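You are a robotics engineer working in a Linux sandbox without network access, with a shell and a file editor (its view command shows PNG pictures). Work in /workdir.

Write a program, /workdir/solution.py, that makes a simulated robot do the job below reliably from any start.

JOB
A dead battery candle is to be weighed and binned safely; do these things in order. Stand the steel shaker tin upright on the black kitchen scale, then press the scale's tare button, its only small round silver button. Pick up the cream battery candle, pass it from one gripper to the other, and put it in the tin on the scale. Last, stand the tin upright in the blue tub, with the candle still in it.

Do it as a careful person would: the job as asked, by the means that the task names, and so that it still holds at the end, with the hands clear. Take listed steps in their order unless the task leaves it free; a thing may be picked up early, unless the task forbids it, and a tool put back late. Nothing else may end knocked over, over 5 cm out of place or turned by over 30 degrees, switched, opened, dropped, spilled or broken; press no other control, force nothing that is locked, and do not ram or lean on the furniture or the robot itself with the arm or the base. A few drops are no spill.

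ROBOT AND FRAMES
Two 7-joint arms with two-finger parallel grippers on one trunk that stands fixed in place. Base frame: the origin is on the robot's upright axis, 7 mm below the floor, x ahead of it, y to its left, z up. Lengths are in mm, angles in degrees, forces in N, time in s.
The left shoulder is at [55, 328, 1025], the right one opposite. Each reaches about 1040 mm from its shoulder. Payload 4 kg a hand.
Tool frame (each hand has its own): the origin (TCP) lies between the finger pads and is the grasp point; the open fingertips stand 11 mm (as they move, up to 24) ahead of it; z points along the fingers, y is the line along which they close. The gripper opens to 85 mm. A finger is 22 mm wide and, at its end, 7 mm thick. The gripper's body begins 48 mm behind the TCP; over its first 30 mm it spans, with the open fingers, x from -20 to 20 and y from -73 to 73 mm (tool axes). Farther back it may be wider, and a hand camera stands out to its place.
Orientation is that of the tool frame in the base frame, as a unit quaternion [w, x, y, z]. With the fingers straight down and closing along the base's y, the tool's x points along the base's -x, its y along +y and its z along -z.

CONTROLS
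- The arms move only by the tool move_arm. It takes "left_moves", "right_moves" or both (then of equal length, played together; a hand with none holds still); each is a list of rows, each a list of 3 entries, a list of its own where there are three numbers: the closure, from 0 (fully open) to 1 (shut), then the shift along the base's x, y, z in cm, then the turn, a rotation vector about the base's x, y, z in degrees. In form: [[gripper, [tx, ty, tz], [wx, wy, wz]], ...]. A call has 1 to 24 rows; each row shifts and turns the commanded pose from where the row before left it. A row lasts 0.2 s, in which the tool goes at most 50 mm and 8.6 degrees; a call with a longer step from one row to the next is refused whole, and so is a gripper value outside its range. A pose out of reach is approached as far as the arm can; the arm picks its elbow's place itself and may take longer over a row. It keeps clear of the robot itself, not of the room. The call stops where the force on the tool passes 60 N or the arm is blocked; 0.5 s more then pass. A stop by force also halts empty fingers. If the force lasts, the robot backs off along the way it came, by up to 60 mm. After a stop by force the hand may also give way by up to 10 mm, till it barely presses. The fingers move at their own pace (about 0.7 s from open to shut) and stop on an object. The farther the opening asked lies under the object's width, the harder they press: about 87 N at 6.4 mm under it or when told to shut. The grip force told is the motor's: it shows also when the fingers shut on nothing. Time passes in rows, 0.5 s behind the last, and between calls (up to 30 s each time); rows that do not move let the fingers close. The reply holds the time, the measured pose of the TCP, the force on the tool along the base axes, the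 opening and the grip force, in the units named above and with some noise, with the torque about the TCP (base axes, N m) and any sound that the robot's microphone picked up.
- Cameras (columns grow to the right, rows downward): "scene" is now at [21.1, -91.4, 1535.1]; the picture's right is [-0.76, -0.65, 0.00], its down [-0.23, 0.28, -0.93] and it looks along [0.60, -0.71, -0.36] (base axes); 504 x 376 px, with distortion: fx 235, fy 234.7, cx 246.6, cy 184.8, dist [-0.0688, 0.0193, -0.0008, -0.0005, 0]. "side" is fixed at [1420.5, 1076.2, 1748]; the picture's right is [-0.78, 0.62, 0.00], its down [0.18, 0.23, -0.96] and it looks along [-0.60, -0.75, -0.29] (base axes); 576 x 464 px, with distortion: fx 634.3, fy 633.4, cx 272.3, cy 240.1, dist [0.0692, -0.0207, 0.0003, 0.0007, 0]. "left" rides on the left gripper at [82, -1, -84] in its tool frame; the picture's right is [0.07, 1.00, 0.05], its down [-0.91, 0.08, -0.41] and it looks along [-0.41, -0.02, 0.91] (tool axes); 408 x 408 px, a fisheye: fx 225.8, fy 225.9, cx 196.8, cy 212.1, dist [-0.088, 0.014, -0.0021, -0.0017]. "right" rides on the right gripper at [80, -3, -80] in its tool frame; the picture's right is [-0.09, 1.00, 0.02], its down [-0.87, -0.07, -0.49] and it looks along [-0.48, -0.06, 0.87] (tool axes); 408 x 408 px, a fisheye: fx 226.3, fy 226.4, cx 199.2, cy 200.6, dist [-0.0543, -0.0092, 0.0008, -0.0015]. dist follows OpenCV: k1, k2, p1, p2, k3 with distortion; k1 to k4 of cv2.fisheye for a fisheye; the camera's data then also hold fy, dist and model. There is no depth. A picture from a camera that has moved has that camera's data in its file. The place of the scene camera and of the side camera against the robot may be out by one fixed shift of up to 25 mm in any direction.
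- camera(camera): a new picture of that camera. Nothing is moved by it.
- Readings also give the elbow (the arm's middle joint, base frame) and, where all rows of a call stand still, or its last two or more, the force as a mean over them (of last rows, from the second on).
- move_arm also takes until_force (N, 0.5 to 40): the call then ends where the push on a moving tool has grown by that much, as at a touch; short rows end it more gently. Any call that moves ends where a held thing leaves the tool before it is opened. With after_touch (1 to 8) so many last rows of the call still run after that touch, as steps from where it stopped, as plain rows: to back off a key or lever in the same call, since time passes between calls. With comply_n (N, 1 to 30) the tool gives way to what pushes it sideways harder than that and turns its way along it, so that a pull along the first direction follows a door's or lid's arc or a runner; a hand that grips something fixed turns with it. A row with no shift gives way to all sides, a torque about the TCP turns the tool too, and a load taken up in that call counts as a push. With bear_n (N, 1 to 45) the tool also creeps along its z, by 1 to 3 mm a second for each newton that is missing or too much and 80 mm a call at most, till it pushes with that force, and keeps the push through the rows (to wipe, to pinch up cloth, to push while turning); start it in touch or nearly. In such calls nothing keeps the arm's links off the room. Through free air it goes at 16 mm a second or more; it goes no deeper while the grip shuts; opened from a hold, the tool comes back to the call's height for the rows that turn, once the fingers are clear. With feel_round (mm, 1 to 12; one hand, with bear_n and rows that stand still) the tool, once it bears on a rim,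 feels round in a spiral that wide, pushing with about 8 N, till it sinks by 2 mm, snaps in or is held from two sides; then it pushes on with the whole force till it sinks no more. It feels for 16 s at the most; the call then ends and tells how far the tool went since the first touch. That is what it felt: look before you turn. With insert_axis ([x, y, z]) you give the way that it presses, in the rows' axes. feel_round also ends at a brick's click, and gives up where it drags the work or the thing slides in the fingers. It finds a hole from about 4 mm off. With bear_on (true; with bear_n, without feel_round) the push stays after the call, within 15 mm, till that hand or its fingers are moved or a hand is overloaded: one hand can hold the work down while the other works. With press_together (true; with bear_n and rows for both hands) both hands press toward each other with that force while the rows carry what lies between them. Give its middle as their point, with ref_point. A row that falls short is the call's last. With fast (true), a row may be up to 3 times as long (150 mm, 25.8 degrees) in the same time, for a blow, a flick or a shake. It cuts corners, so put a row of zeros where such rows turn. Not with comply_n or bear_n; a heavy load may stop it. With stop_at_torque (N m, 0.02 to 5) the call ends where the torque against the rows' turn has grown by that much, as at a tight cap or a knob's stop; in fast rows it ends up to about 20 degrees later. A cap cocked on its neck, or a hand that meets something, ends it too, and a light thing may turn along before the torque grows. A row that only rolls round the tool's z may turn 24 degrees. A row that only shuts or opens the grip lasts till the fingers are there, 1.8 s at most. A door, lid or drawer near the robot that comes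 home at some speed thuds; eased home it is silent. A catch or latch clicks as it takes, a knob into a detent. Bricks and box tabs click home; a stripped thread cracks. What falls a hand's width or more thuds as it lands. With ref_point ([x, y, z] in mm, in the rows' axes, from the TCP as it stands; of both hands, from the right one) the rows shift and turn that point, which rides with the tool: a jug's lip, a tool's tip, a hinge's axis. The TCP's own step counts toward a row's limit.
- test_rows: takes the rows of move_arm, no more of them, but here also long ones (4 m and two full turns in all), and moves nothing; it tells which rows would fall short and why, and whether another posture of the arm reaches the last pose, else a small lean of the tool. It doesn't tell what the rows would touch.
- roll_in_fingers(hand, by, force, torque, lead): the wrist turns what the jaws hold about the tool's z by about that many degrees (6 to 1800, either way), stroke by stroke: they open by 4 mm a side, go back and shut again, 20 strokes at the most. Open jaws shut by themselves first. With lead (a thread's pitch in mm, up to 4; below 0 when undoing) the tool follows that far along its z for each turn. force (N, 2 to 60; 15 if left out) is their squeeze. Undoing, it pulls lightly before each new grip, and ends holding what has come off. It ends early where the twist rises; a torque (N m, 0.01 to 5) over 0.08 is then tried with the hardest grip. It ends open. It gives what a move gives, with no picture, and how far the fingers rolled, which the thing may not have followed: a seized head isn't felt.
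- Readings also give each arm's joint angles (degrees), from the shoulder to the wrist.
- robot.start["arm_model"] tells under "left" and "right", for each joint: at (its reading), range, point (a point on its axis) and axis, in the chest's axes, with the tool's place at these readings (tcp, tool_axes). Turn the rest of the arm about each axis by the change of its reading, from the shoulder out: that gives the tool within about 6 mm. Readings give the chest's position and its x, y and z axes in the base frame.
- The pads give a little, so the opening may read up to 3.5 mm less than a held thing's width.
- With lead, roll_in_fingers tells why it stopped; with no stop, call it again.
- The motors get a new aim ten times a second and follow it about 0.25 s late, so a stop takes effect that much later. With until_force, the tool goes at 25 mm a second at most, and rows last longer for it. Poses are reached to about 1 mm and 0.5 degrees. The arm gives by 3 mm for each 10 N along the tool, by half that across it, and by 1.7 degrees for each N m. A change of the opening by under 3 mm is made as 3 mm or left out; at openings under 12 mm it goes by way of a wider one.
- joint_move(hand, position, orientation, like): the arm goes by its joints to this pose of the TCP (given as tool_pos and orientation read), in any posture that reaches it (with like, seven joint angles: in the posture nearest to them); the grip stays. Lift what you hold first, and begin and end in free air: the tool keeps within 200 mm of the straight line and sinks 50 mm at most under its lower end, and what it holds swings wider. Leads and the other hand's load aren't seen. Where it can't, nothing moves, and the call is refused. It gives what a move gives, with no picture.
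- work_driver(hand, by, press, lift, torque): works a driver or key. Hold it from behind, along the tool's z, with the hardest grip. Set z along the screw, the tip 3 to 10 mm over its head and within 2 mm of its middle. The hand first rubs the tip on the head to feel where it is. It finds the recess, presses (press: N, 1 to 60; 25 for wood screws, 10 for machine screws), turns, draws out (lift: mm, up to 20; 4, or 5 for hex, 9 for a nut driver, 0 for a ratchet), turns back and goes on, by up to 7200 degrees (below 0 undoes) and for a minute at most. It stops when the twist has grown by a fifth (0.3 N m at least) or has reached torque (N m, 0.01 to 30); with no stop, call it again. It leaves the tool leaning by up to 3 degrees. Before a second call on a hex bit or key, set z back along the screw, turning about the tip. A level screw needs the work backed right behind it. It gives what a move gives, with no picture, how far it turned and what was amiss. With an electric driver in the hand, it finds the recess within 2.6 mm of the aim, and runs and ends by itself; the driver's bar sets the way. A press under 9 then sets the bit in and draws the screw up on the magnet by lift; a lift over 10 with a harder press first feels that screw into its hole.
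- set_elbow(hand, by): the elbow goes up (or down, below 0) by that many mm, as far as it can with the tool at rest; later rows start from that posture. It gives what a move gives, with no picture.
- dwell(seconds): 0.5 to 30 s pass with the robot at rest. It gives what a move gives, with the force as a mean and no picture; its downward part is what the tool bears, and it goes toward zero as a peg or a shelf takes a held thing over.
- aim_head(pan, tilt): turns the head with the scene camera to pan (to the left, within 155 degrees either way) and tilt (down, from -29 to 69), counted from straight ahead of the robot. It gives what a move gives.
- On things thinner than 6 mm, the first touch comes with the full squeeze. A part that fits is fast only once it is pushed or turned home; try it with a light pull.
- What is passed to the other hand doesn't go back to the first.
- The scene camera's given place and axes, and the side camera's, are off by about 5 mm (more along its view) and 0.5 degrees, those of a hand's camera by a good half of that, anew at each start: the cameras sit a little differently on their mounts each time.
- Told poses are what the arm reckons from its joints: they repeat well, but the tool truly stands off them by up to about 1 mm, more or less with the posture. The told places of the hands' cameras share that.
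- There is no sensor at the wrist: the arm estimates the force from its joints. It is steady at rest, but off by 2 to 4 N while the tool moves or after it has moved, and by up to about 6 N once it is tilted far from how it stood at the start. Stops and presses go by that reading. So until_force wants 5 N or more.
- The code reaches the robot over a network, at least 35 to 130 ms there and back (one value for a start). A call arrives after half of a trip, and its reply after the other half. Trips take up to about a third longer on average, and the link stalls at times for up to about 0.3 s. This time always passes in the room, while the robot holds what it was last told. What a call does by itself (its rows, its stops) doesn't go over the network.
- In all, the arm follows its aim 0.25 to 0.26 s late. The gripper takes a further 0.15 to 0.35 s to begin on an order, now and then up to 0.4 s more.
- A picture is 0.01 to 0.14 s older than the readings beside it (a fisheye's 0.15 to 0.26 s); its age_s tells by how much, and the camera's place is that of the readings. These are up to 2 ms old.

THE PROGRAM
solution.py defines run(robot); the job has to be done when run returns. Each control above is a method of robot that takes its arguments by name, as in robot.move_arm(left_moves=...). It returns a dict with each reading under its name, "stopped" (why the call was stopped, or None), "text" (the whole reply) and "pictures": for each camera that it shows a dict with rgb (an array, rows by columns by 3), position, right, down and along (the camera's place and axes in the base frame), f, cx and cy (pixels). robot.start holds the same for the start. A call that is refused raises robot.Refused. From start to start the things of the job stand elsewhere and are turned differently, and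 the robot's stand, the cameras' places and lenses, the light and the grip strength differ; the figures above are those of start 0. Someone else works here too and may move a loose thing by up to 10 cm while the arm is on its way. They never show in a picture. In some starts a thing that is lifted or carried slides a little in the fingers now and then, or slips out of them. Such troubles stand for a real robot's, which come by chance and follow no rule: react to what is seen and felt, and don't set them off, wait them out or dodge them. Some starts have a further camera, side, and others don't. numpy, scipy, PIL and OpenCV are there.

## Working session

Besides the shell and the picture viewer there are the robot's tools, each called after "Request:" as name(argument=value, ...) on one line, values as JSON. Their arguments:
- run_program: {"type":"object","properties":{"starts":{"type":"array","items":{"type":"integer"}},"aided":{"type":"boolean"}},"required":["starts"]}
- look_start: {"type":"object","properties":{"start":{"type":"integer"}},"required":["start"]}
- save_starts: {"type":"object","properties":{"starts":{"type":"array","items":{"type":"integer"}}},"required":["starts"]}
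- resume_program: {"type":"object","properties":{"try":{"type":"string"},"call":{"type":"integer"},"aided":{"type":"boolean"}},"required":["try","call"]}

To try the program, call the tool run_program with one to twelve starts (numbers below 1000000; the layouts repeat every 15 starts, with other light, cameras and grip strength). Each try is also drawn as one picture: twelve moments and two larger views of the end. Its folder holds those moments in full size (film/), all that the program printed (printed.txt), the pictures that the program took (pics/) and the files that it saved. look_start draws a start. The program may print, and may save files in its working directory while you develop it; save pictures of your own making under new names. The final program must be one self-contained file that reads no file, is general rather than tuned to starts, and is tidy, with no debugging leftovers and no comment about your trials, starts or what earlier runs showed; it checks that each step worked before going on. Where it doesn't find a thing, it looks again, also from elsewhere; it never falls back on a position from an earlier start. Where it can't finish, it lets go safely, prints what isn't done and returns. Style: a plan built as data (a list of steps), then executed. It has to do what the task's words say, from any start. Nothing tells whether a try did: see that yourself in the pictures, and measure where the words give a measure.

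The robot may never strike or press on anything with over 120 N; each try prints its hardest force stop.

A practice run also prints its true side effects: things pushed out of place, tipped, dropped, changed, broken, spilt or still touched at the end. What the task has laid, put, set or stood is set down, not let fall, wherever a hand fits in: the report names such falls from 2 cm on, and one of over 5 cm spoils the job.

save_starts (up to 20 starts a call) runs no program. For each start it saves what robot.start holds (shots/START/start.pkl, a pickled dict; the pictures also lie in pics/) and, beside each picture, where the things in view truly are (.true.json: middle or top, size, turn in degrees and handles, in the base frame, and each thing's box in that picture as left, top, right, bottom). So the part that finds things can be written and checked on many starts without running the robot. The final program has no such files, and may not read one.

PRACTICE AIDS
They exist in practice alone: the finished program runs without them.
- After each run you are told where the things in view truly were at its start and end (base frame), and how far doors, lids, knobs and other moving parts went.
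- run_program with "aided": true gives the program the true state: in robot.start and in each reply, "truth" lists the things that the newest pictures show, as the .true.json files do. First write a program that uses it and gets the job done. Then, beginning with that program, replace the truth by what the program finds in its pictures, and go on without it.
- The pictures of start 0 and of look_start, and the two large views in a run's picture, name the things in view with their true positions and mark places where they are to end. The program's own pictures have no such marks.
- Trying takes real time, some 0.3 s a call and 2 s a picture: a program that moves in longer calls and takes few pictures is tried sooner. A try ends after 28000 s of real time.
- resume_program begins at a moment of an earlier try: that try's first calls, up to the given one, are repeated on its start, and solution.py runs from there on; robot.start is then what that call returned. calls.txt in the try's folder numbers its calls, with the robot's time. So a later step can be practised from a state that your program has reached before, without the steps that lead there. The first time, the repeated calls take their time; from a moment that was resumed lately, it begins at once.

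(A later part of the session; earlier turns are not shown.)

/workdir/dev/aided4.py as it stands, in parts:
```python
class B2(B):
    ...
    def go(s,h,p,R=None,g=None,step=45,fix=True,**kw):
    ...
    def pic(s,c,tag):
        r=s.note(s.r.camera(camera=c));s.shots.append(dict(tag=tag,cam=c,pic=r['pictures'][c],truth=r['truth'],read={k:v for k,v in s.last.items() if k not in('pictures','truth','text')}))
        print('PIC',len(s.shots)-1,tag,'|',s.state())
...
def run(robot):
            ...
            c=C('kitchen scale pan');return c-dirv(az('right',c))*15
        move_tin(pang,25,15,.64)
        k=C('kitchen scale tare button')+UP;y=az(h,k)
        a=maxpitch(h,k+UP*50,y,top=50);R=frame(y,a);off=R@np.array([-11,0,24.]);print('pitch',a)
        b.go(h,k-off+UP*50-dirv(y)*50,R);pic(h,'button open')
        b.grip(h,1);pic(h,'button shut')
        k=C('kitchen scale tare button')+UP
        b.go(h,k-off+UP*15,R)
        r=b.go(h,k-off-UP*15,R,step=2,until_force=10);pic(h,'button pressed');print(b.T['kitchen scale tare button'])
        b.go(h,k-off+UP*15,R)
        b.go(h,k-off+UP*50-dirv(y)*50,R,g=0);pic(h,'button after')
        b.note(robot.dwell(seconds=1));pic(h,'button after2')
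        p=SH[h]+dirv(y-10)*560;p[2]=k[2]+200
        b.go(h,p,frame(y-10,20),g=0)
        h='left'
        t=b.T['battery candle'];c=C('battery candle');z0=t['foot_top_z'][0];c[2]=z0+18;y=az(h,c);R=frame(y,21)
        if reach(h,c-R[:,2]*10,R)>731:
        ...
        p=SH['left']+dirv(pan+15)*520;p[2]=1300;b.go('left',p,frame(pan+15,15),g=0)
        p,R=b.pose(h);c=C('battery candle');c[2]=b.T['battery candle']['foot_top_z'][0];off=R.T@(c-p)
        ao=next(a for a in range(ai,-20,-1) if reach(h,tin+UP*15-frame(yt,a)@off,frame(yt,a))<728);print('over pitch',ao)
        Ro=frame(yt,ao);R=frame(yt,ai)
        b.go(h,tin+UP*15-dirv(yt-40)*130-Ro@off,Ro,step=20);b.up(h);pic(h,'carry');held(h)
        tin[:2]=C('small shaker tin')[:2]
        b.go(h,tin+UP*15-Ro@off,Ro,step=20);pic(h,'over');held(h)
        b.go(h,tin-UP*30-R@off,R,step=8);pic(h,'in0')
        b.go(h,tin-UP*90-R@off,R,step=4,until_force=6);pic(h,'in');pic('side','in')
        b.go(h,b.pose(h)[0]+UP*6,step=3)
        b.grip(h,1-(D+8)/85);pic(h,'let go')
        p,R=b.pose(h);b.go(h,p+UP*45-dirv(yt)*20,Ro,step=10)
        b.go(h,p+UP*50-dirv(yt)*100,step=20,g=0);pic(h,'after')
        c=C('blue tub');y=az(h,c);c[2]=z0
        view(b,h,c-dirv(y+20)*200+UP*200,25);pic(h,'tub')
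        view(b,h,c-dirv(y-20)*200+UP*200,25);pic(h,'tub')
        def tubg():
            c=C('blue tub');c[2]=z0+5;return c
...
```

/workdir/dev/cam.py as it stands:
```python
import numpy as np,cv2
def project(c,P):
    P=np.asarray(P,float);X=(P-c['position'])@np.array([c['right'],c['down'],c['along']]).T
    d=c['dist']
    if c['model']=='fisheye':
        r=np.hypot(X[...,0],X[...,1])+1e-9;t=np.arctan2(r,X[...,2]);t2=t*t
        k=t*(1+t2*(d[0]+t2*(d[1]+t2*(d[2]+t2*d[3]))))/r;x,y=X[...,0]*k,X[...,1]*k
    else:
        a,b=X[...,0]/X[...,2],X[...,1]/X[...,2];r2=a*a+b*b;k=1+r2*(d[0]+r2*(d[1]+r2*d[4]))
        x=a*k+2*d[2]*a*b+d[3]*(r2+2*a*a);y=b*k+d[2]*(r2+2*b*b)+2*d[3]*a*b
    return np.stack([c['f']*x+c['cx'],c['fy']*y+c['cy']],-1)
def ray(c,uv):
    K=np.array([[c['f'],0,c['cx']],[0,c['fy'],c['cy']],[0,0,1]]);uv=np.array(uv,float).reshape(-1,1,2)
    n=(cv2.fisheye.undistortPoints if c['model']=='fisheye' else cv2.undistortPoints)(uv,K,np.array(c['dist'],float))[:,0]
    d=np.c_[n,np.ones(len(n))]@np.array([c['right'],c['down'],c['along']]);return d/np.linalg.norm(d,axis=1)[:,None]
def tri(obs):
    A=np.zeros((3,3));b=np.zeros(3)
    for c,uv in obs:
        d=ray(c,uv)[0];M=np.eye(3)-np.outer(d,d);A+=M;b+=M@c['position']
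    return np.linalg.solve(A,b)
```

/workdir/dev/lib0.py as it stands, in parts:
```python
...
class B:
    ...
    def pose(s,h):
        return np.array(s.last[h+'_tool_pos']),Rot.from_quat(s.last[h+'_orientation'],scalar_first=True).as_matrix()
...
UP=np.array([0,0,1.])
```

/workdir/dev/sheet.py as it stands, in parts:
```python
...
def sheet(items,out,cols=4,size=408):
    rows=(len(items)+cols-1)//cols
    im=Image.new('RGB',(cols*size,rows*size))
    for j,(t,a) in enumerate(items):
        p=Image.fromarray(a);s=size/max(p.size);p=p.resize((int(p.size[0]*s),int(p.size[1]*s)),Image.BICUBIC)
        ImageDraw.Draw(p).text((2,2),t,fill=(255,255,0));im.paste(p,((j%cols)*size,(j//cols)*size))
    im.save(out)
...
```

View /workdir/v/s.png

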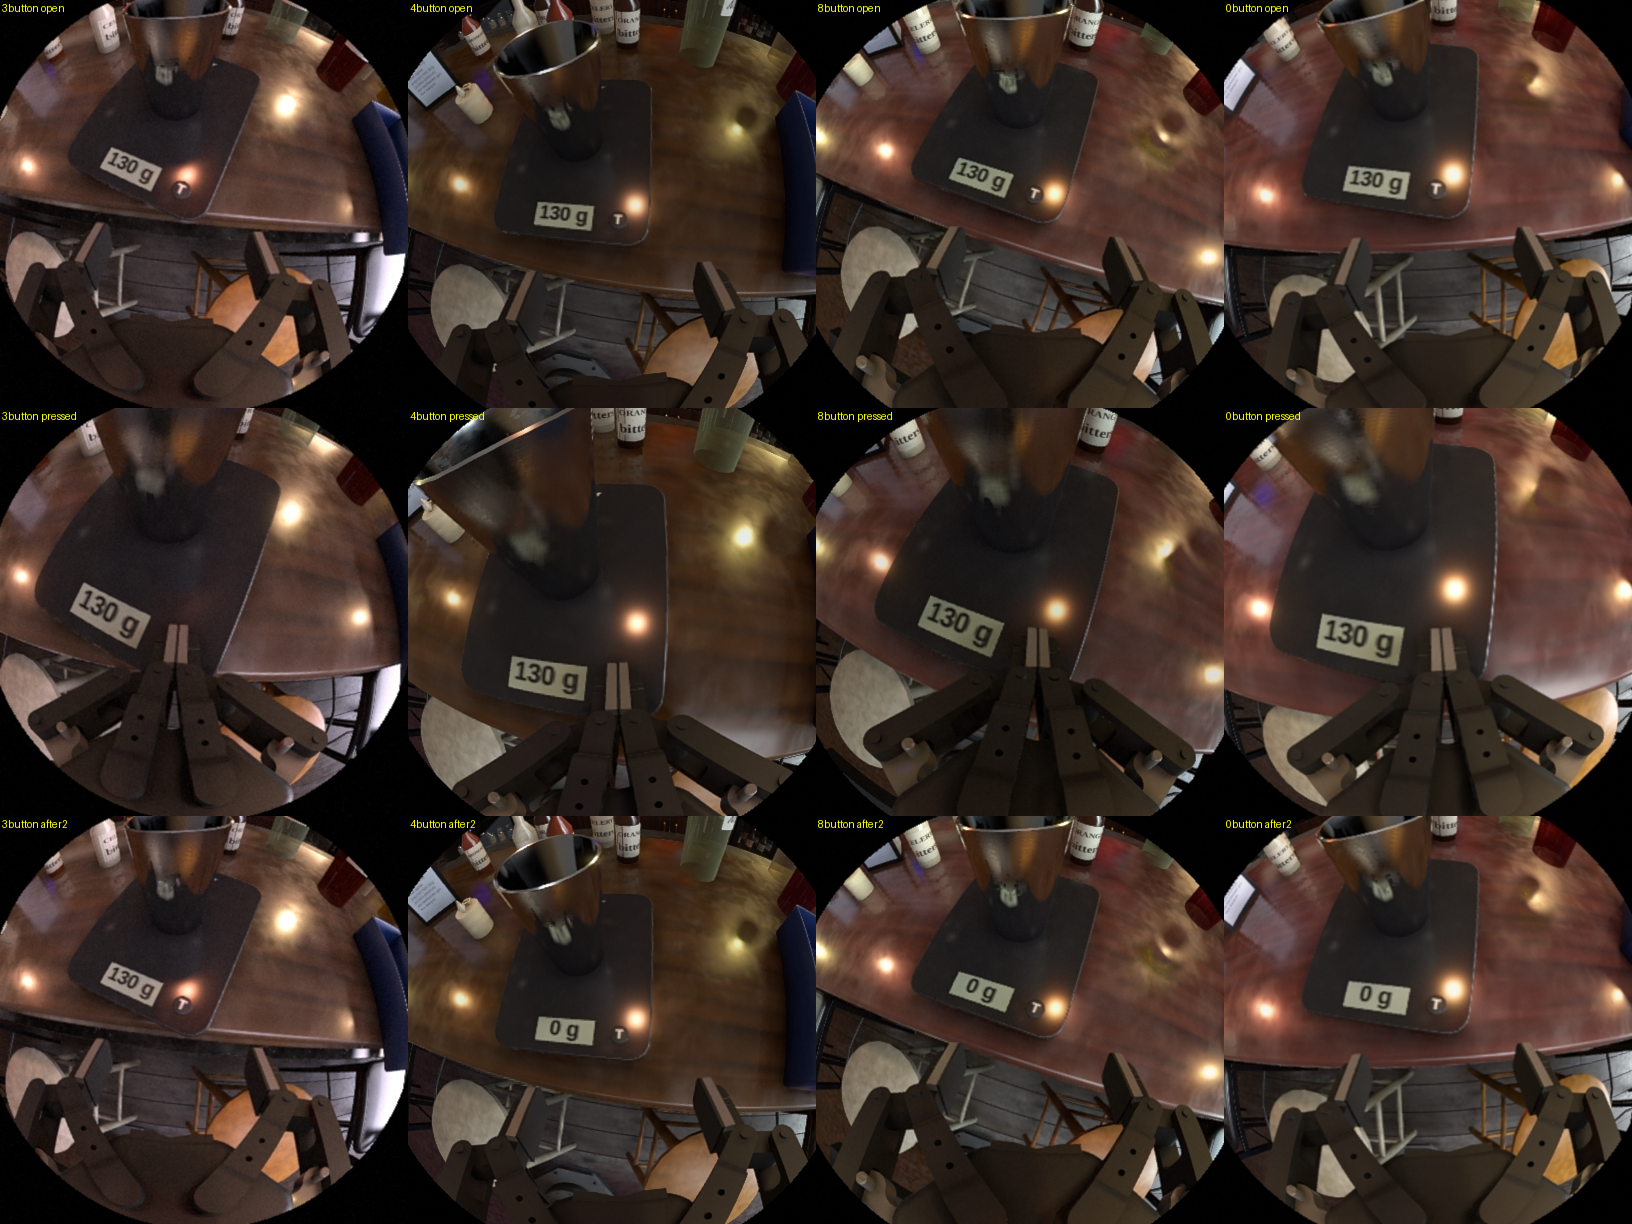

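```bash
cd /workdir && f(){ sed 's/stopped in row \([0-9]*\).*\(heard: [a-z]*\).*|/STOP \2 |/;s/stopped in.*|/STOP |/' | cut -c1-250; }; grep -A12 'button open' runs/007_start9/printed.txt | f
cat > dev/events.py <<'E'
import sys,re,glob,numpy as np
for d in sorted(glob.glob(f'runs/{sys.argv[1]}*/printed.txt')):
    last={};tag='';out=[];pos={}
    for l in open(d):
        if l.startswith('PIC'):tag=l.split('|')[0][4:]
        m=re.search(r' ([lr]) ([\d.]+) (\[.*?\]) q.* op ([\d.]+) ([\d.]+)',l)
        if m:pos[m[1]]=(np.array(eval(m[3])),float(m[4]),float(m[5]))
        for n,c,t in re.findall(r'(tin|dle|pan|tub)(\[.*?\])/(\d*)',l):
            c=np.array(eval(c));held=any(np.linalg.norm(p-c)<60 and f>10 and o>20 for p,o,f in pos.values())
            if n in last and not held and np.linalg.norm((c-last[n])[:2])>7:out.append(f'{n} moved {c-last[n]} tilt {t} after {tag}')
            last[n]=c
        if 'LOST' in l or 'left the' in l or 'thud' in l:out.append(l[:300].strip()+' after '+tag)
    print(d,*out[:8],sep='\n    ')
E
python3 dev/events.py 007
python3 - <<'E'
s=open('/workdir/dev/aided4.py').read()
s=s.replace("b.go(h,tin-UP*90-R@off,R,step=4,until_force=6);pic(h,'in');pic('side','in')","b.go(h,tin-UP*38-R@off,R,step=4);pic(h,'in');pic('side','in')").replace("b.go(h,b.pose(h)[0]+UP*6,step=3)","pass").replace("until_force=10","until_force=15")
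open('/workdir/dev/aided4.py','w').write(s)
E
cat dev/lib0.py dev/aided4.py > solution.py
```

```text
PIC 21 button open | tin[520, -745, 1188]/0 dle[750, -468, 1142]/0 pan[530, -754, 1118]/ tub[181, -1039, 1136]/0
grip r 52.3 [382.9, -647.3, 1195.8] q [-48, -8, -3, 99, -1, 48, 1] F [0.9, 0.4, 1.2] op 0.0 49.3 ez 1440   | tin[520, -745, 1188]/0 dle[750, -468, 1142]/0 pan[530, -754, 1118]/ tub[181, -1039, 1136]/0
PIC 22 button shut | tin[520, -745, 1188]/0 dle[750, -468, 1142]/0 pan[530, -754, 1118]/ tub[181, -1039, 1136]/0
go e1.0 r 54.1 [417.9, -681.8, 1161.4] q [-48, 0, -3, 99, 0, 41, 0] F [-2.0, 1.2, 1.8] op 0.0 49.3 ez 1446   | tin[520, -745, 1188]/0 dle[750, -468, 1142]/0 pan[530, -754, 1118]/ tub[181, -1039, 1136]/0
go e14.6 r 57.7 [417.6, -681.6, 1145.0] q [-47, 0, -3, 102, 0, 37, 0] F [-0.9, 1.1, 3.2] op 0.0 51.5 ez 1446 STOP heard: click | tin[520, -745, 1188]/0 dle[750, -468, 1142]/0 pan[530, -754, 1118]/ tub[181, -1039, 1136]/0
PIC 23 button pressed | tin[520, -745, 1188]/0 dle[750, -468, 1142]/0 pan[530, -754, 1118]/ tub[181, -1039, 1136]/0
{'name': 'kitchen scale tare button', 'centre': [423.0, -687.0, 1117.0], 'handles': [[423.0, -687.0, 1119.0]], 'moves': 'slides', 'axis': [0.0, 0.0, -1.0], 'now': 1.9, 'shut_open': [0.0, 2.0]}
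go e1.3 r 58.5 [417.5, -681.9, 1159.3] q [-47, 0, -2, 99, 0, 41, 0] F [1.3, 1.0, 0.6] op 0.0 48.8 ez 1446   | tin[520, -745, 1188]/0 dle[750, -468, 1142]/0 pan[530, -754, 1118]/ tub[181, -1039, 1136]/0
go e2.0 r 60.2 [383.9, -647.6, 1194.3] q [-47, -8, -2, 99, 0, 48, 0] F [-0.1, 0.9, 0.1] op 85.1 0.1 ez 1440   | tin[520, -745, 1188]/0 dle[750, -468, 1142]/0 pan[530, -754, 1118]/ tub[181, -1039, 1136]/0
PIC 24 button after | tin[520, -745, 1188]/0 dle[750, -468, 1142]/0 pan[530, -754, 1118]/ tub[181, -1039, 1136]/0
PIC 25 button after2 | tin[520, -745, 1188]/0 dle[750, -468, 1142]/0 pan[530, -754, 1118]/ tub[181, -1039, 1136]/0
go e2.0 r 63.5 [383.4, -787.1, 1320.6] q [-51, -6, 3, 99, 0, 17, 0] F [-1.1, 1.7, 1.9] op 85.1 0.0 ez 1443   | tin[509, -716, 1188]/0 dle[750, -468, 1142]/0 pan[530, -754, 1118]/ tub[181, -1039, 1136]/0
unreachable
runs/007_start0/printed.txt
runs/007_start10/printed.txt
runs/007_start3/printed.txt
    grip r 114.1 [848.1, -249.1, 1267.8] q [6, 44, 6, 16, -6, 73, 0] F [-1.0, -2.0, -0.6] op 53.2 0.1 ez 1325  ['heard: thud'] | tin[855, -248, 1184]/0 dle[854, -252, 1162]/0 pan[872, -248, 1115]/ tub[833, -663, 1133]/0 after 47 in 
runs/007_start4/printed.txt
runs/007_start5/printed.txt
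runs/007_start7/printed.txt
    tin moved [-20  -3  46] tilt 0 after 48 let go 
    dle moved [-20  -3  46] tilt 0 after 48 let go 
    tin moved [-78 -10   3] tilt 0 after 48 let go 
    dle moved [-79 -10   3] tilt 0 after 48 let go 
    tin moved [ -70 -405    4] tilt 20 after 49 after 
    dle moved [ -83 -397    1] tilt 20 after 49 after 
    tin moved [ 56 134  -1] tilt 19 after 50 tub 
    dle moved [ 54 130  -1] tilt 20 after 50 tub 
runs/007_start8/printed.txt
    dle moved [14 71  0] tilt 0 after 28 candle near 
runs/007_start9/printed.txt
    tin moved [-11  29   0] tilt 0 after 25 button after2 
```

Request:
run_program(starts=[11,12,13,14,16,17,21,24], aided=true)

```text
start 11: the program ran to its end; ended at 154 s after 136 calls; force stops 0; side effects: none; picture: runs/008_start11/film.png
truly, at the start (base frame, mm): small shaker tin middle [832.0, -435.0, 1015.0], turned 73.0 degrees; kitchen scale pan top [859.0, -219.0, 970.0], turned -83.0 degrees; kitchen scale tare button middle [769.0, -282.0, 971.0], slid to -0.0 (shut 0.0, open 2.0); battery candle middle [860.0, 142.0, 991.0], turned 143.0 degrees
truly, at the end (base frame, mm): small shaker tin middle [865.0, -602.0, 1018.0], turned 61.0 degrees; kitchen scale pan top [859.0, -219.0, 970.0], turned -83.0 degrees; kitchen scale tare button middle [769.0, -282.0, 971.0], slid to -0.0 (shut 0.0, open 2.0); battery candle middle [867.0, -603.0, 999.0], turned 50.0 degrees; blue tub top [864.0, -601.0, 957.0], turned 177.0 degrees
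truly, parts that move: kitchen scale tare button slides from 0 (shut) to 2 (open) mm: -0 at the start, -0 to 1.9 on the way, -0 at the end; first candle button slides from 0 (shut) to 3 (open) mm: -0 at the start, -0 to -0 on the way, -0 at the end

start 12: the program ran to its end; ended at 160 s after 143 calls; force stops 0; side effects: none; picture: runs/008_start12/film.png
truly, at the start (base frame, mm): small shaker tin middle [901.0, -417.0, 1141.0], turned 164.0 degrees; kitchen scale pan top [890.0, -248.0, 1092.0], turned -76.0 degrees; kitchen scale tare button middle [799.0, -331.0, 1093.0], slid to -0.0 (shut 0.0, open 2.0); battery candle middle [878.0, 96.0, 1115.0], turned 86.0 degrees; blue tub top [870.0, -768.0, 1077.0], turned 157.0 degrees
truly, at the end (base frame, mm): small shaker tin middle [871.0, -768.0, 1145.0], turned 137.0 degrees; kitchen scale pan top [890.0, -248.0, 1092.0], turned -76.0 degrees; kitchen scale tare button middle [799.0, -331.0, 1093.0], slid to -0.0 (shut 0.0, open 2.0); battery candle middle [871.0, -765.0, 1123.0], turned -14.0 degrees; blue tub top [870.0, -768.0, 1077.0], turned 157.0 degrees
truly, parts that move: kitchen scale tare button slides from 0 (shut) to 2 (open) mm: -0 at the start, -0 to 0.4 on the way, -0 at the end; first candle button slides from 0 (shut) to 3 (open) mm: -0 at the start, -0 to -0 on the way, -0 at the end

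start 13: the program ran to its end; ended at 118 s after 99 calls; force stops 0; side effects: none; picture: runs/008_start13/film.png
truly, at the start (base frame, mm): small shaker tin middle [827.0, -275.0, 992.0], turned -144.0 degrees; kitchen scale pan top [883.0, -71.0, 949.0], turned -78.0 degrees; kitchen scale tare button middle [800.0, -141.0, 950.0], slid to -0.0 (shut 0.0, open 2.0); battery candle middle [865.0, 255.0, 969.0], turned 79.0 degrees; blue tub top [867.0, -530.0, 936.0], turned -14.0 degrees
truly, at the end (base frame, mm): small shaker tin middle [869.0, -75.0, 1009.0], turned -129.0 degrees; kitchen scale pan top [883.0, -71.0, 949.0], turned -78.0 degrees; kitchen scale tare button middle [800.0, -141.0, 950.0], slid to -0.0 (shut 0.0, open 2.0); battery candle middle [833.0, 136.0, 969.0], turned 19.0 degrees; blue tub top [867.0, -530.0, 936.0], turned -14.0 degrees; first candle button middle [836.0, 128.0, 986.0], slid to -0.0 (shut 0.0, open 3.0); three sided menu stand middle [993.0, 290.0, 1027.0], turned -42.0 degrees; kitchen scale middle [866.0, -74.0, 941.0], turned -78.0 degrees; bitters bottle middle [1006.0, 54.0, 1001.0], turned -38.0 degrees; bitters bottle middle [1106.0, 195.0, 1001.0], turned 3.0 degrees; bitters bottle middle [1037.0, -19.0, 1001.0], turned -14.0 degrees; bitters bottle middle [1106.0, 0.0, 1001.0], turned -37.0 degrees; bitters bottle middle [1026.0, -169.0, 1001.0], turned -35.0 degrees; bitters bottle middle [1123.0, -74.0, 1001.0], turned -67.0 degrees
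truly, parts that move: kitchen scale tare button slides from 0 (shut) to 2 (open) mm: -0 at the start, -0 to 0.2 on the way, -0 at the end; first candle button slides from 0 (shut) to 3 (open) mm: -0 at the start, -0 to -0 on the way, -0 at the end

start 14: the program ran to its end; ended at 156 s after 136 calls; force stops 0; side effects: none; picture: runs/008_start14/film.png
truly, at the start (base frame, mm): small shaker tin middle [877.0, -240.0, 1154.0], turned 152.0 degrees; kitchen scale pan top [928.0, -63.0, 1104.0], turned -102.0 degrees; kitchen scale tare button middle [807.0, -97.0, 1105.0], slid to -0.0 (shut 0.0, open 2.0); battery candle middle [885.0, 132.0, 1128.0], turned 124.0 degrees
truly, at the end (base frame, mm): small shaker tin middle [930.0, -591.0, 1159.0], turned 126.0 degrees; kitchen scale pan top [928.0, -63.0, 1104.0], turned -102.0 degrees; kitchen scale tare button middle [807.0, -97.0, 1105.0], slid to -0.0 (shut 0.0, open 2.0); battery candle middle [933.0, -592.0, 1136.0], turned 25.0 degrees; blue tub top [929.0, -588.0, 1089.0], turned 7.0 degrees
truly, parts that move: kitchen scale tare button slides from 0 (shut) to 2 (open) mm: -0 at the start, -0 to 1 on the way, -0 at the end; first candle button slides from 0 (shut) to 3 (open) mm: -0 at the start, -0 to -0 on the way, -0 at the end

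start 16: the program ran to its end; ended at 164 s after 138 calls; force stops 0; side effects: none; picture: runs/008_start16/film.png
truly, at the start (base frame, mm): small shaker tin middle [877.0, -306.0, 1030.0], turned 170.0 degrees; kitchen scale pan top [988.0, -86.0, 985.0], turned -95.0 degrees; kitchen scale tare button middle [885.0, -129.0, 986.0], slid to -0.0 (shut 0.0, open 2.0); battery candle middle [919.0, 327.0, 1006.0], turned 43.0 degrees; blue tub top [950.0, -588.0, 972.0], turned 117.0 degrees
truly, at the end (base frame, mm): small shaker tin middle [949.0, -588.0, 1034.0], turned 150.0 degrees; kitchen scale pan top [988.0, -86.0, 985.0], turned -95.0 degrees; kitchen scale tare button middle [885.0, -129.0, 986.0], slid to -0.0 (shut 0.0, open 2.0); battery candle middle [947.0, -586.0, 1014.0], turned -50.0 degrees; blue tub top [952.0, -589.0, 972.0], turned 117.0 degrees
truly, parts that move: kitchen scale tare button slides from 0 (shut) to 2 (open) mm: -0 at the start, -0 to 1.9 on the way, -0 at the end; first candle button slides from 0 (shut) to 3 (open) mm: -0 at the start, -0 to -0 on the way, -0 at the end

start 17: the program ran to its end; ended at 149 s after 134 calls; force stops 0; side effects: none; picture: runs/008_start17/film.png
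truly, at the start (base frame, mm): small shaker tin middle [781.0, -393.0, 1105.0], turned 142.0 degrees; kitchen scale pan top [855.0, -195.0, 1056.0], turned -70.0 degrees; kitchen scale tare button middle [774.0, -284.0, 1057.0], slid to -0.0 (shut 0.0, open 2.0); battery candle middle [773.0, -2.0, 1079.0], turned -61.0 degrees; blue tub top [807.0, -629.0, 1042.0], turned 120.0 degrees
truly, at the end (base frame, mm): small shaker tin middle [812.0, -631.0, 1109.0], turned 124.0 degrees; kitchen scale pan top [855.0, -195.0, 1056.0], turned -70.0 degrees; kitchen scale tare button middle [774.0, -284.0, 1057.0], slid to -0.0 (shut 0.0, open 2.0); battery candle middle [813.0, -631.0, 1087.0], turned -152.0 degrees; blue tub top [807.0, -629.0, 1042.0], turned 120.0 degrees; first candle button middle [808.0, -621.0, 1106.0], slid to -0.0 (shut 0.0, open 3.0); blue tub middle [807.0, -629.0, 1074.0], turned 120.0 degrees
truly, parts that move: kitchen scale tare button slides from 0 (shut) to 2 (open) mm: -0 at the start, -0 to 1.9 on the way, -0 at the end; first candle button slides from 0 (shut) to 3 (open) mm: -0 at the start, -0 to -0 on the way, -0 at the end

start 21: the program ran to its end; ended at 157 s after 136 calls; force stops 0; side effects: none; picture: runs/008_start21/film.png
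truly, at the start (base frame, mm): small shaker tin middle [911.0, -362.0, 1153.0], turned -53.0 degrees; kitchen scale pan top [993.0, -100.0, 1103.0], turned -100.0 degrees; kitchen scale tare button middle [873.0, -138.0, 1104.0], slid to -0.0 (shut 0.0, open 2.0); battery candle middle [950.0, 386.0, 1126.0], turned -92.0 degrees
truly, at the end (base frame, mm): small shaker tin middle [930.0, -603.0, 1157.0], turned -73.0 degrees; kitchen scale pan top [993.0, -100.0, 1103.0], turned -100.0 degrees; kitchen scale tare button middle [873.0, -138.0, 1104.0], slid to -0.0 (shut 0.0, open 2.0); battery candle middle [930.0, -602.0, 1134.0], turned 131.0 degrees; blue tub top [930.0, -603.0, 1088.0], turned 9.0 degrees
truly, parts that move: kitchen scale tare button slides from 0 (shut) to 2 (open) mm: -0 at the start, -0 to 2.1 on the way, -0 at the end; first candle button slides from 0 (shut) to 3 (open) mm: -0 at the start, -0 to -0 on the way, -0 at the end

start 24: the program ran to its end; ended at 67 s after 63 calls; force stops 0; side effects: none; picture: runs/008_start24/film.png
truly, at the start (base frame, mm): small shaker tin middle [303.0, -799.0, 1169.0], turned -148.0 degrees; kitchen scale pan top [530.0, -754.0, 1118.0], turned -150.0 degrees; battery candle middle [750.0, -468.0, 1142.0], turned 0.0 degrees; kitchen scale middle [520.0, -737.0, 1108.0], turned -150.0 degrees; blue tub middle [181.0, -1039.0, 1136.0], turned -158.0 degrees
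truly, at the end (base frame, mm): small shaker tin middle [520.0, -746.0, 1188.0], turned -132.0 degrees; kitchen scale pan top [530.0, -754.0, 1118.0], turned -150.0 degrees; battery candle middle [750.0, -468.0, 1142.0], turned 0.0 degrees; first candle button middle [750.0, -478.0, 1161.0], slid to -0.0 (shut 0.0, open 3.0); three sided menu stand middle [890.0, -624.0, 1209.0], turned -20.0 degrees; bitters bottle middle [752.0, -759.0, 1179.0], turned -136.0 degrees; kitchen scale middle [520.0, -737.0, 1108.0], turned -150.0 degrees; bitters bottle middle [912.0, -765.0, 1179.0], turned -129.0 degrees; bitters bottle middle [666.0, -884.0, 1179.0], turned -46.0 degrees; bitters bottle middle [796.0, -891.0, 1179.0], turned -121.0 degrees
truly, parts that move: first candle button slides from 0 (shut) to 3 (open) mm: -0 at the start, -0 to -0 on the way, -0 at the end; kitchen scale tare button slides from 0 (shut) to 2 (open) mm: -0 at the start, -0 to 1.4 on the way, -0 at the end
```

```bash
cd /workdir && python3 dev/events.py 008
```

```text
runs/008_start11/printed.txt
    tin moved [54 10  0] tilt 0 after 10 tin near 
    grip r 115.3 [837.1, -221.4, 1117.5] q [20, 38, 27, 58, -26, 43, 15] F [0.9, 0.9, 2.0] op 47.5 0.0 ez 1354  ['heard: thud'] | tin[844, -220, 1031]/0 dle[845, -220, 1012]/0 pan[859, -219, 970]/ tub[864, -601, 957]/ after 48 in 
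runs/008_start12/printed.txt
    tin moved [4 8 0] tilt 0 after 47 in 
    dle moved [  4  12 -95] tilt 0 after 47 in 
    grip r 115.6 [863.6, -250.4, 1253.3] q [5, 51, 13, 2, -12, 80, 0] F [2.2, -0.5, 0.7] op 52.0 0.0 ez 1285  ['heard: thud'] | tin[878, -241, 1160]/0 dle[876, -238, 1138]/0 pan[890, -248, 1092]/ tub[870, -768, 1077]/ after 47 in 
runs/008_start13/printed.txt
    LOST after 42 passed 
runs/008_start14/printed.txt
    dle moved [ 15   4 -90] tilt 0 after 47 in 
runs/008_start16/printed.txt
    dle moved [  7   2 -81] tilt 0 after 47 in 
runs/008_start17/printed.txt
    grip r 111.3 [834.9, -197.5, 1213.0] q [5, 38, -10, 37, 9, 58, -3] F [-0.9, -1.6, -2.4] op 51.3 0.1 ez 1353  ['heard: thud'] | tin[843, -195, 1123]/0 dle[845, -194, 1101]/0 pan[855, -195, 1056]/ tub[807, -629, 1042]/ after 47 in 
runs/008_start21/printed.txt
    dle moved [ 15   9 -93] tilt 1 after 47 in 
    grip r 114.0 [951.5, -111.6, 1257.9] q [17, 50, 18, 26, -21, 35, 8] F [-1.4, 0.3, 1.2] op 52.8 0.1 ez 1293  ['heard: thud'] | tin[982, -101, 1173]/1 dle[981, -99, 1150]/1 pan[993, -100, 1103]/ tub[930, -603, 1121]/0 after 47 in 
runs/008_start24/printed.txt
```

```bash
cd /workdir && f(){ sed 's/ pan\[.*//;s/stopped in row \([0-9]*\).*\(heard: [a-z]*\).*|/STOP \2 |/;s/stopped in.*|/STOP |/' | cut -c1-250; }; grep -A24 'candle around' runs/008_start13/printed.txt | grep -v PIC| f
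cat > dev/slides.py <<'E'
import sys,glob,pickle,numpy as np
from scipy.spatial.transform import Rotation as Rot
for f in sorted(sum([glob.glob(f'runs/{a}*/shots.pkl') for a in sys.argv[1:]],[])):
    S=pickle.load(open(f,'rb'));out=[];last={}
    for s in S:
        r=s['read']
        for h in('left','right'):
            if r[h+'_grasp_force']>10 and r[h+'_opening']>20:
                n='small shaker tin' if r[h+'_opening']>55 else 'battery candle'
                t=[t for t in s['truth'] if t['name']==n]
                if not t:continue
                t=t[0];R=Rot.from_quat(r[h+'_orientation'],scalar_first=True).as_matrix()
                o=R.T@(np.array(t['centre'])-r[h+'_tool_pos'])
                if h not in last:out.append(f"| {h[0]}{n[-3:]} F{r[h+'_grasp_force']:.0f} {o.round().astype(int)}");last[h]=o
                elif np.linalg.norm(o-last[h])>2.5:out.append(f"{s['tag']}:{o.round().astype(int)}t{t['tilt']}");last[h]=o
            else:last.pop(h,None)
    print(f[5:-10],*out)
E
python3 dev/slides.py 006 007 008
```

```text
grip l 90.1 [855.5, 255.5, 953.6] q [-2, 48, -13, 92, -8, -30, 16] F [2.1, 1.7, 1.0] op 38.4 91.2 ez 1303   | tin[869, -75, 1009]/0 dle[866, 255, 969]/0
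go e1.2 l 91.7 [855.8, 255.6, 987.4] q [-3, 45, -13, 91, -8, -25, 16] F [-0.9, 1.1, -1.1] op 38.4 90.7 ez 1321   | tin[869, -75, 1009]/0 dle[866, 255, 1003]/1
pitch 45 45
meet [835.  132.6 967. ] 0.4 718.5285242887677 -62
go e1.1 l 95.1 [831.0, 141.9, 988.8] q [-28, 86, -96, 56, 41, 43, 53] F [-0.8, 0.7, -2.1] op 38.4 90.1 ez 1056   | tin[869, -75, 1009]/0 dle[836, 133, 1004]/1
ELBOW 188 moved 1.0 l 100.0 [831.0, 141.0, 989.3] q [-10, 59, -11, 58, -70, 56, 108] F [-1.5, 1.1, -1.9] op 38.4 90.8 ez 1240   | tin[869, -75, 1009]/0 dle[836, 132, 1005]/0
go e0.3 r 103.2 [706.2, 56.7, 1069.8] q [175, -56, 96, 74, -93, -59, 133] F [-1.9, 1.8, 1.3] op 57.3 0.0 ez 1265   | tin[869, -75, 1009]/0 dle[836, 133, 1004]/0
go e105.7 r 104.1 [707.9, 56.9, 1069.1] q [175, -59, 91, 74, -89, -63, 133] F [-1.6, 1.4, 0.9] op 57.3 0.1 ez 1244  ['right hand out of reach, approached as far as the arm can: row 1 (row 1: joint 1 at its end (1 is at the shoulder); short by 34.0 mm
  dwell e105.8 r 105.2 [707.7, 57.0, 1069.2] q [175, -59, 91, 74, -89, -63, 133] F [-1.5, 1.5, 0.9] op 57.3 0.0 ez 1244   | tin[869, -75, 1009]/0 dle[836, 133, 1004]/0
go e105.7 r 106.0 [707.8, 57.0, 1069.2] q [175, -59, 91, 74, -89, -63, 133] F [-1.5, 1.5, 0.9] op 57.3 0.0 ez 1244  ['right hand out of reach, approached as far as the arm can: row 1 (row 1: joint 1 at its end (1 is at the shoulder); short by 35.0 mm
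go e146.2 r 107.0 [708.5, 57.1, 1069.0] q [175, -59, 90, 73, -88, -64, 133] F [-2.0, 1.8, 1.0] op 57.3 0.0 ez 1241  ['right hand out of reach, approached as far as the arm can: row 1 (row 1: joint 1 at its end (1 is at the shoulder); short by 9.0 mm 
  dwell e146.3 r 108.1 [708.6, 56.9, 1069.1] q [175, -59, 90, 73, -88, -64, 133] F [-2.1, 1.8, 1.1] op 57.3 0.0 ez 1242   | tin[869, -75, 1009]/0 dle[836, 133, 1004]/0
go e145.0 r 108.9 [710.9, 55.7, 1069.1] q [175, -60, 90, 73, -88, -63, 133] F [-1.9, 2.3, 1.0] op 57.3 0.1 ez 1240  ['right hand out of reach, approached as far as the arm can: row 1 (row 1: joint 1 at its end (1 is at the shoulder); short by 35.0 mm
grip r 111.0 [711.2, 56.2, 1069.3] q [175, -59, 90, 73, -88, -64, 133] F [-1.7, 1.9, 1.1] op 0.0 67.4 ez 1241   | tin[869, -75, 1009]/0 dle[836, 133, 1004]/0
006_start0
006_start1 | rtin F69 [-16  -1   8] | ldle F70 [22  0 14] | rdle F67 [-12   0  23] | rtin F70 [-18   0  12]
006_start2 | rtin F33 [-17   0   9] | ldle F33 [22  0  4] | rdle F34 [-10   0  19] | rtin F34 [-19   0  17]
007_start0 | rtin F84 [-17   0   9] tin over:[-17   3   9]t0 tin down:[-17   0   9]t0 | ldle F84 [22  0  1] | rdle F83 [-9  0 19] | rtin F84 [-20   1  16]
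007_start10 | rtin F42 [-17   0   9] | ldle F43 [19  0  4] | rdle F42 [-10   0  21] | rtin F43 [-18  -1  12]
007_start3 | rtin F46 [-18   0  11] | ldle F46 [22 -1  1] | rdle F46 [-8  0 20] | rtin F46 [-20   0  17]
007_start4 | rtin F88 [-16  -2   8] | ldle F87 [17  0  4] | rdle F87 [-13  -1  24] | rtin F89 [-19  -1  12]
007_start5 | rtin F93 [-16   0   7] | ldle F91 [17  0  3] | rdle F90 [-13   0  23] | rtin F93 [-19   0  11]
007_start7 | rtin F77 [-16   0   9] | ldle F76 [18  0  4] | rdle F76 [-12   1  22] | rdle F78 [-13   1  21]
007_start8 | rtin F67 [-17   1   9] | ldle F67 [22  0  1] | rdle F67 [-8  1 17] | rtin F66 [-22   1   9]
007_start9 | rtin F60 [-17   0  10]
008_start11 | rtin F86 [-17  -1   8] | ldle F84 [18  0  4] | rdle F86 [-12   0  23] | rtin F86 [-18   0  12]
008_start12 | rtin F93 [-18   0   8] tin lifted:[-23   0   9]t2 | ldle F93 [23  0  1] | rdle F94 [-9  0 20] | rtin F93 [-24   0  12]
008_start13 | rtin F92 [-14   0   8] | ldle F91 [18  0  4]
008_start14 | rtin F83 [-18   0  10] | ldle F83 [23  0  1] | rdle F84 [-9  1 18] over:[-12   0  19]t13 in0:[-15   1  20]t6 | rtin F84 [-22   1  12]
008_start16 | rtin F31 [-16  -2   7] | ldle F30 [19 -1  3] | rdle F30 [-10  -1  18] | rtin F31 [-18  -1  11] tin lifted:[-15  -2   9]t2
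008_start17 | rtin F77 [-17  -1   9] | ldle F76 [21  0  1] | rdle F77 [-10   0  19] | rtin F79 [-18   0  16]
008_start21 | rtin F72 [-17   1   8] | ldle F72 [23 -1  2] | rdle F72 [-7  0 18] | rtin F73 [-24   0  10]
008_start24 | rtin F31 [-18   1  11] tin mid:[-18  -2  10]t0 tin mid:[-18   2  10]t0
```

```bash
cd /workdir && cat > dev/data.py <<'E'
import glob,pickle,numpy as np
def runs(*pre):
    for f in sorted(sum([glob.glob(f'runs/{a}*/shots.pkl') for a in (pre or('006_start1','006_start2','007','008'))],[])):
        S=pickle.load(open(f,'rb'));T={}
        for s in S:
            for t in s['truth']:
                if t['name']=='blue tub' and 'top' not in t:
                    t=dict(t,top=t['centre'][:2]+[t['foot_top_z'][0]+4.5],size=[t['size'][0]-13,t['size'][1]-13])
                T[t['name']]=t
            s['T']=dict(T)
        for s in S:
            for k,v in T.items():s['T'].setdefault(k,v)
        yield f[5:-10],S
E
python3 - <<'E'
import sys;sys.path.insert(0,'dev')
from cam import *;from data import *;from sheet import sheet
it=[]
for n,S in runs():
    s=[s for s in S if s['tag']=='scale near'][0];t=s['T']['kitchen scale pan'];k=t['size'][1]/140
    a=np.radians(t['yaw']);ex=np.array([np.cos(a),np.sin(a),0]);ey=np.array([-np.sin(a),np.cos(a),0])
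    o=np.array(t['top'])-18*k*ey
    X,Y=np.meshgrid(np.arange(-130,130,.5),np.arange(130,-130,-.5))
    uv=project(s['pic'],o+k*(X[...,None]*ex+Y[...,None]*ey)).astype(np.float32)
    im=cv2.remap(s['pic']['rgb'],uv[...,0],uv[...,1],cv2.INTER_CUBIC)
    im=(255*(im/255)**.7).astype(np.uint8)
    cv2.rectangle(im,(260-170,260-220),(260+170,260+220),(0,255,0))
    b=np.array(s['T']['kitchen scale tare button']['centre'])-o
    print(n,round(k,3),np.round([b@ex/k,b@ey/k],1),np.round(np.array(s['T']['small shaker tin']['size'])/k,1),np.round(np.array(s['T']['battery candle']['size'])/k,1),np.round(np.array(s['T']['blue tub']['size'])/k,1),round(s['T']['battery candle']['foot_top_z'][0]-7-1010*k))
    it.append((n,im))
sheet(it[:12],'v/s.png',4,390)
E
```

```text
006_start1 0.943 [ 55.  -86.9] [ 78.5  78.5 130.5] [42.4 42.4 80.6] [148.5 229.1] 9
006_start2 1.029 [ 54.4 -85.6] [ 77.8  77.8 130.3] [41.8 41.8 79.7] [147.8 227.5] -8
007_start0 1.05 [ 55.1 -86.2] [ 78.1  78.1 130.5] [41.9 41.9 80. ] [147.6 227.6] 12
007_start10 0.943 [ 55.6 -86.3] [ 77.4  77.4 130.5] [42.4 42.4 79.5] [147.4 228. ] 11
007_start3 1.071 [ 55.9 -85. ] [ 77.5  77.5 129.7] [42.  42.  79.3] [147.5 226.8] 7
007_start4 0.929 [ 54.6 -85.3] [ 77.5  77.5 130.3] [42.  42.  79.7] [145.4 225.1] -7
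007_start5 0.921 [ 54.6 -86.5] [ 78.1  78.1 130.2] [42.3 42.3 80.3] [145.4 225.7] 4
007_start7 0.921 [ 54.4 -86.8] [ 78.1  78.1 130.2] [42.3 42.3 80.3] [148.7 229. ] 9
007_start8 1.036 [ 53.9 -86.4] [ 78.2  78.2 130.3] [42.5 42.5 80.1] [148.7 228.8] 0
007_start9 1.079 [ 54.9 -85.4] [ 77.9  77.9 129.8] [41.7 41.7 79.7] [147.4 227.2] 3
008_start11 0.936 [ 55.1 -85.7] [ 78.   78.  130.4] [41.7 41.7 80.2] [146.4 226.6] 2
008_start12 1.05 [ 55.7 -85.2] [ 78.1  78.1 130.5] [41.9 41.9 80. ] [147.6 227.6] 6
008_start13 0.921 [ 55.6 -85.9] [ 78.1  78.1 130.2] [42.3 42.3 80.3] [147.6 227.9] -6
008_start14 1.064 [ 54.9 -86.6] [ 78.   78.  130.6] [42.3 42.3 79.9] [148.5 228.3] 3
008_start16 0.943 [ 55.  -86.9] [ 78.5  78.5 130.5] [42.4 42.4 80.6] [148.5 229.1] 9
008_start17 1.029 [ 54.4 -85.6] [ 77.8  77.8 130.3] [41.8 41.8 79.7] [147.8 227.5] -8
008_start21 1.064 [ 54.7 -86.8] [ 78.   78.  130.6] [42.3 42.3 79.9] [148.5 228.3] 1
008_start24 1.079 [ 54.9 -85.4] [ 77.9  77.9 129.8] [41.7 41.7 79.7] [147.4 227.2] 3
```

View /workdir/v/s.png

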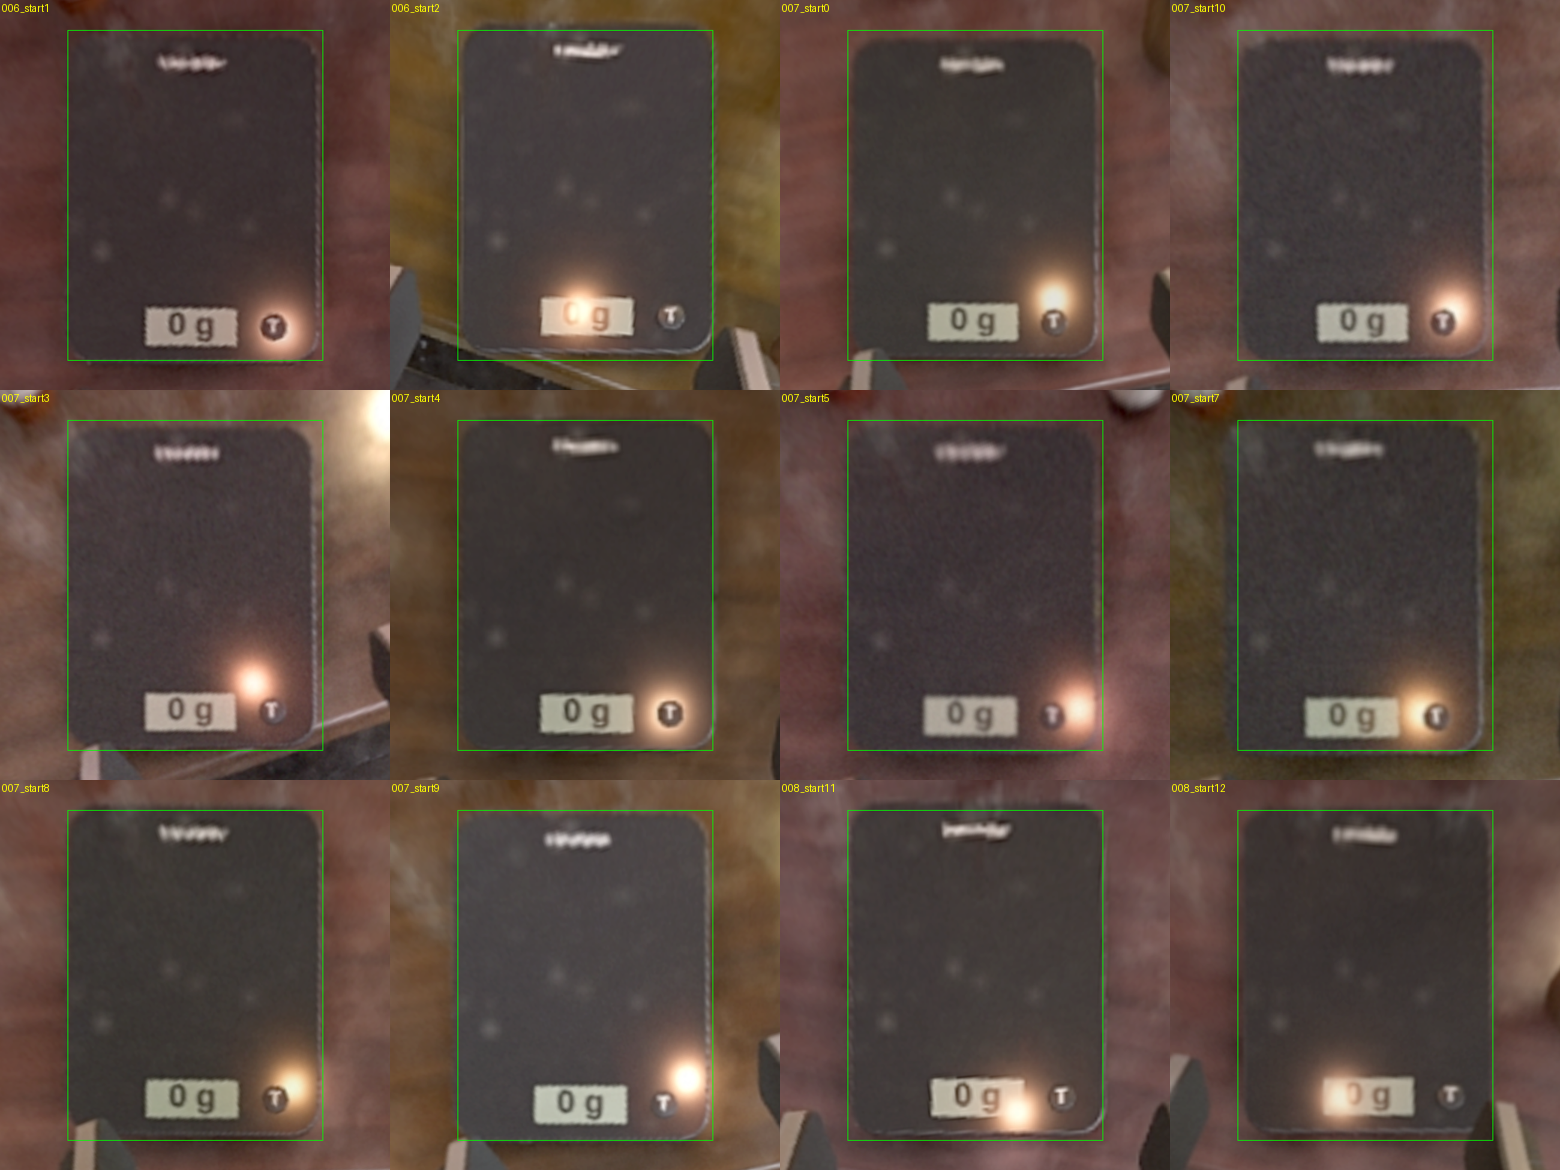

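```bash
cd /workdir && python3 - <<'E'
import sys;sys.path.insert(0,'dev')
from cam import *;from data import *;from sheet import sheet
from scipy.spatial.transform import Rotation as Rot
it=[];G=[]
for n,S in runs():
  for h in('left','right'):
    L=[s for s in S if s['cam']==h and s['read'][h+'_opening']>84 and s['tag'] in('ready','sweep','scale far','candle side')]
    s=L[0];c=dict(s['pic']);R=Rot.from_quat(s['read'][h+'_orientation'],scalar_first=True).as_matrix()
    c['position']=R.T@(c['position']-s['read'][h+'_tool_pos'])
    for k in('right','down','along'):c[k]=R.T@c[k]
    G.append((n,h,c,[s['pic']['rgb'] for s in L]))
    im=np.mean([s['pic']['rgb'] for s in L],0)
    it.append((n+h,(255*np.clip(im/140,0,1)**.7).astype(np.uint8)))
pickle.dump(G,open('/tmp/G.pkl','wb'))
from PIL import Image
Image.fromarray(np.vstack([np.hstack([cv2.resize(it[i+j][1][200:],None,fx=2,fy=2,interpolation=cv2.INTER_CUBIC) for j in(0,1)]) for i in(0,10,16)])).save('v/s.png')
E
```

```text
(no output)
```

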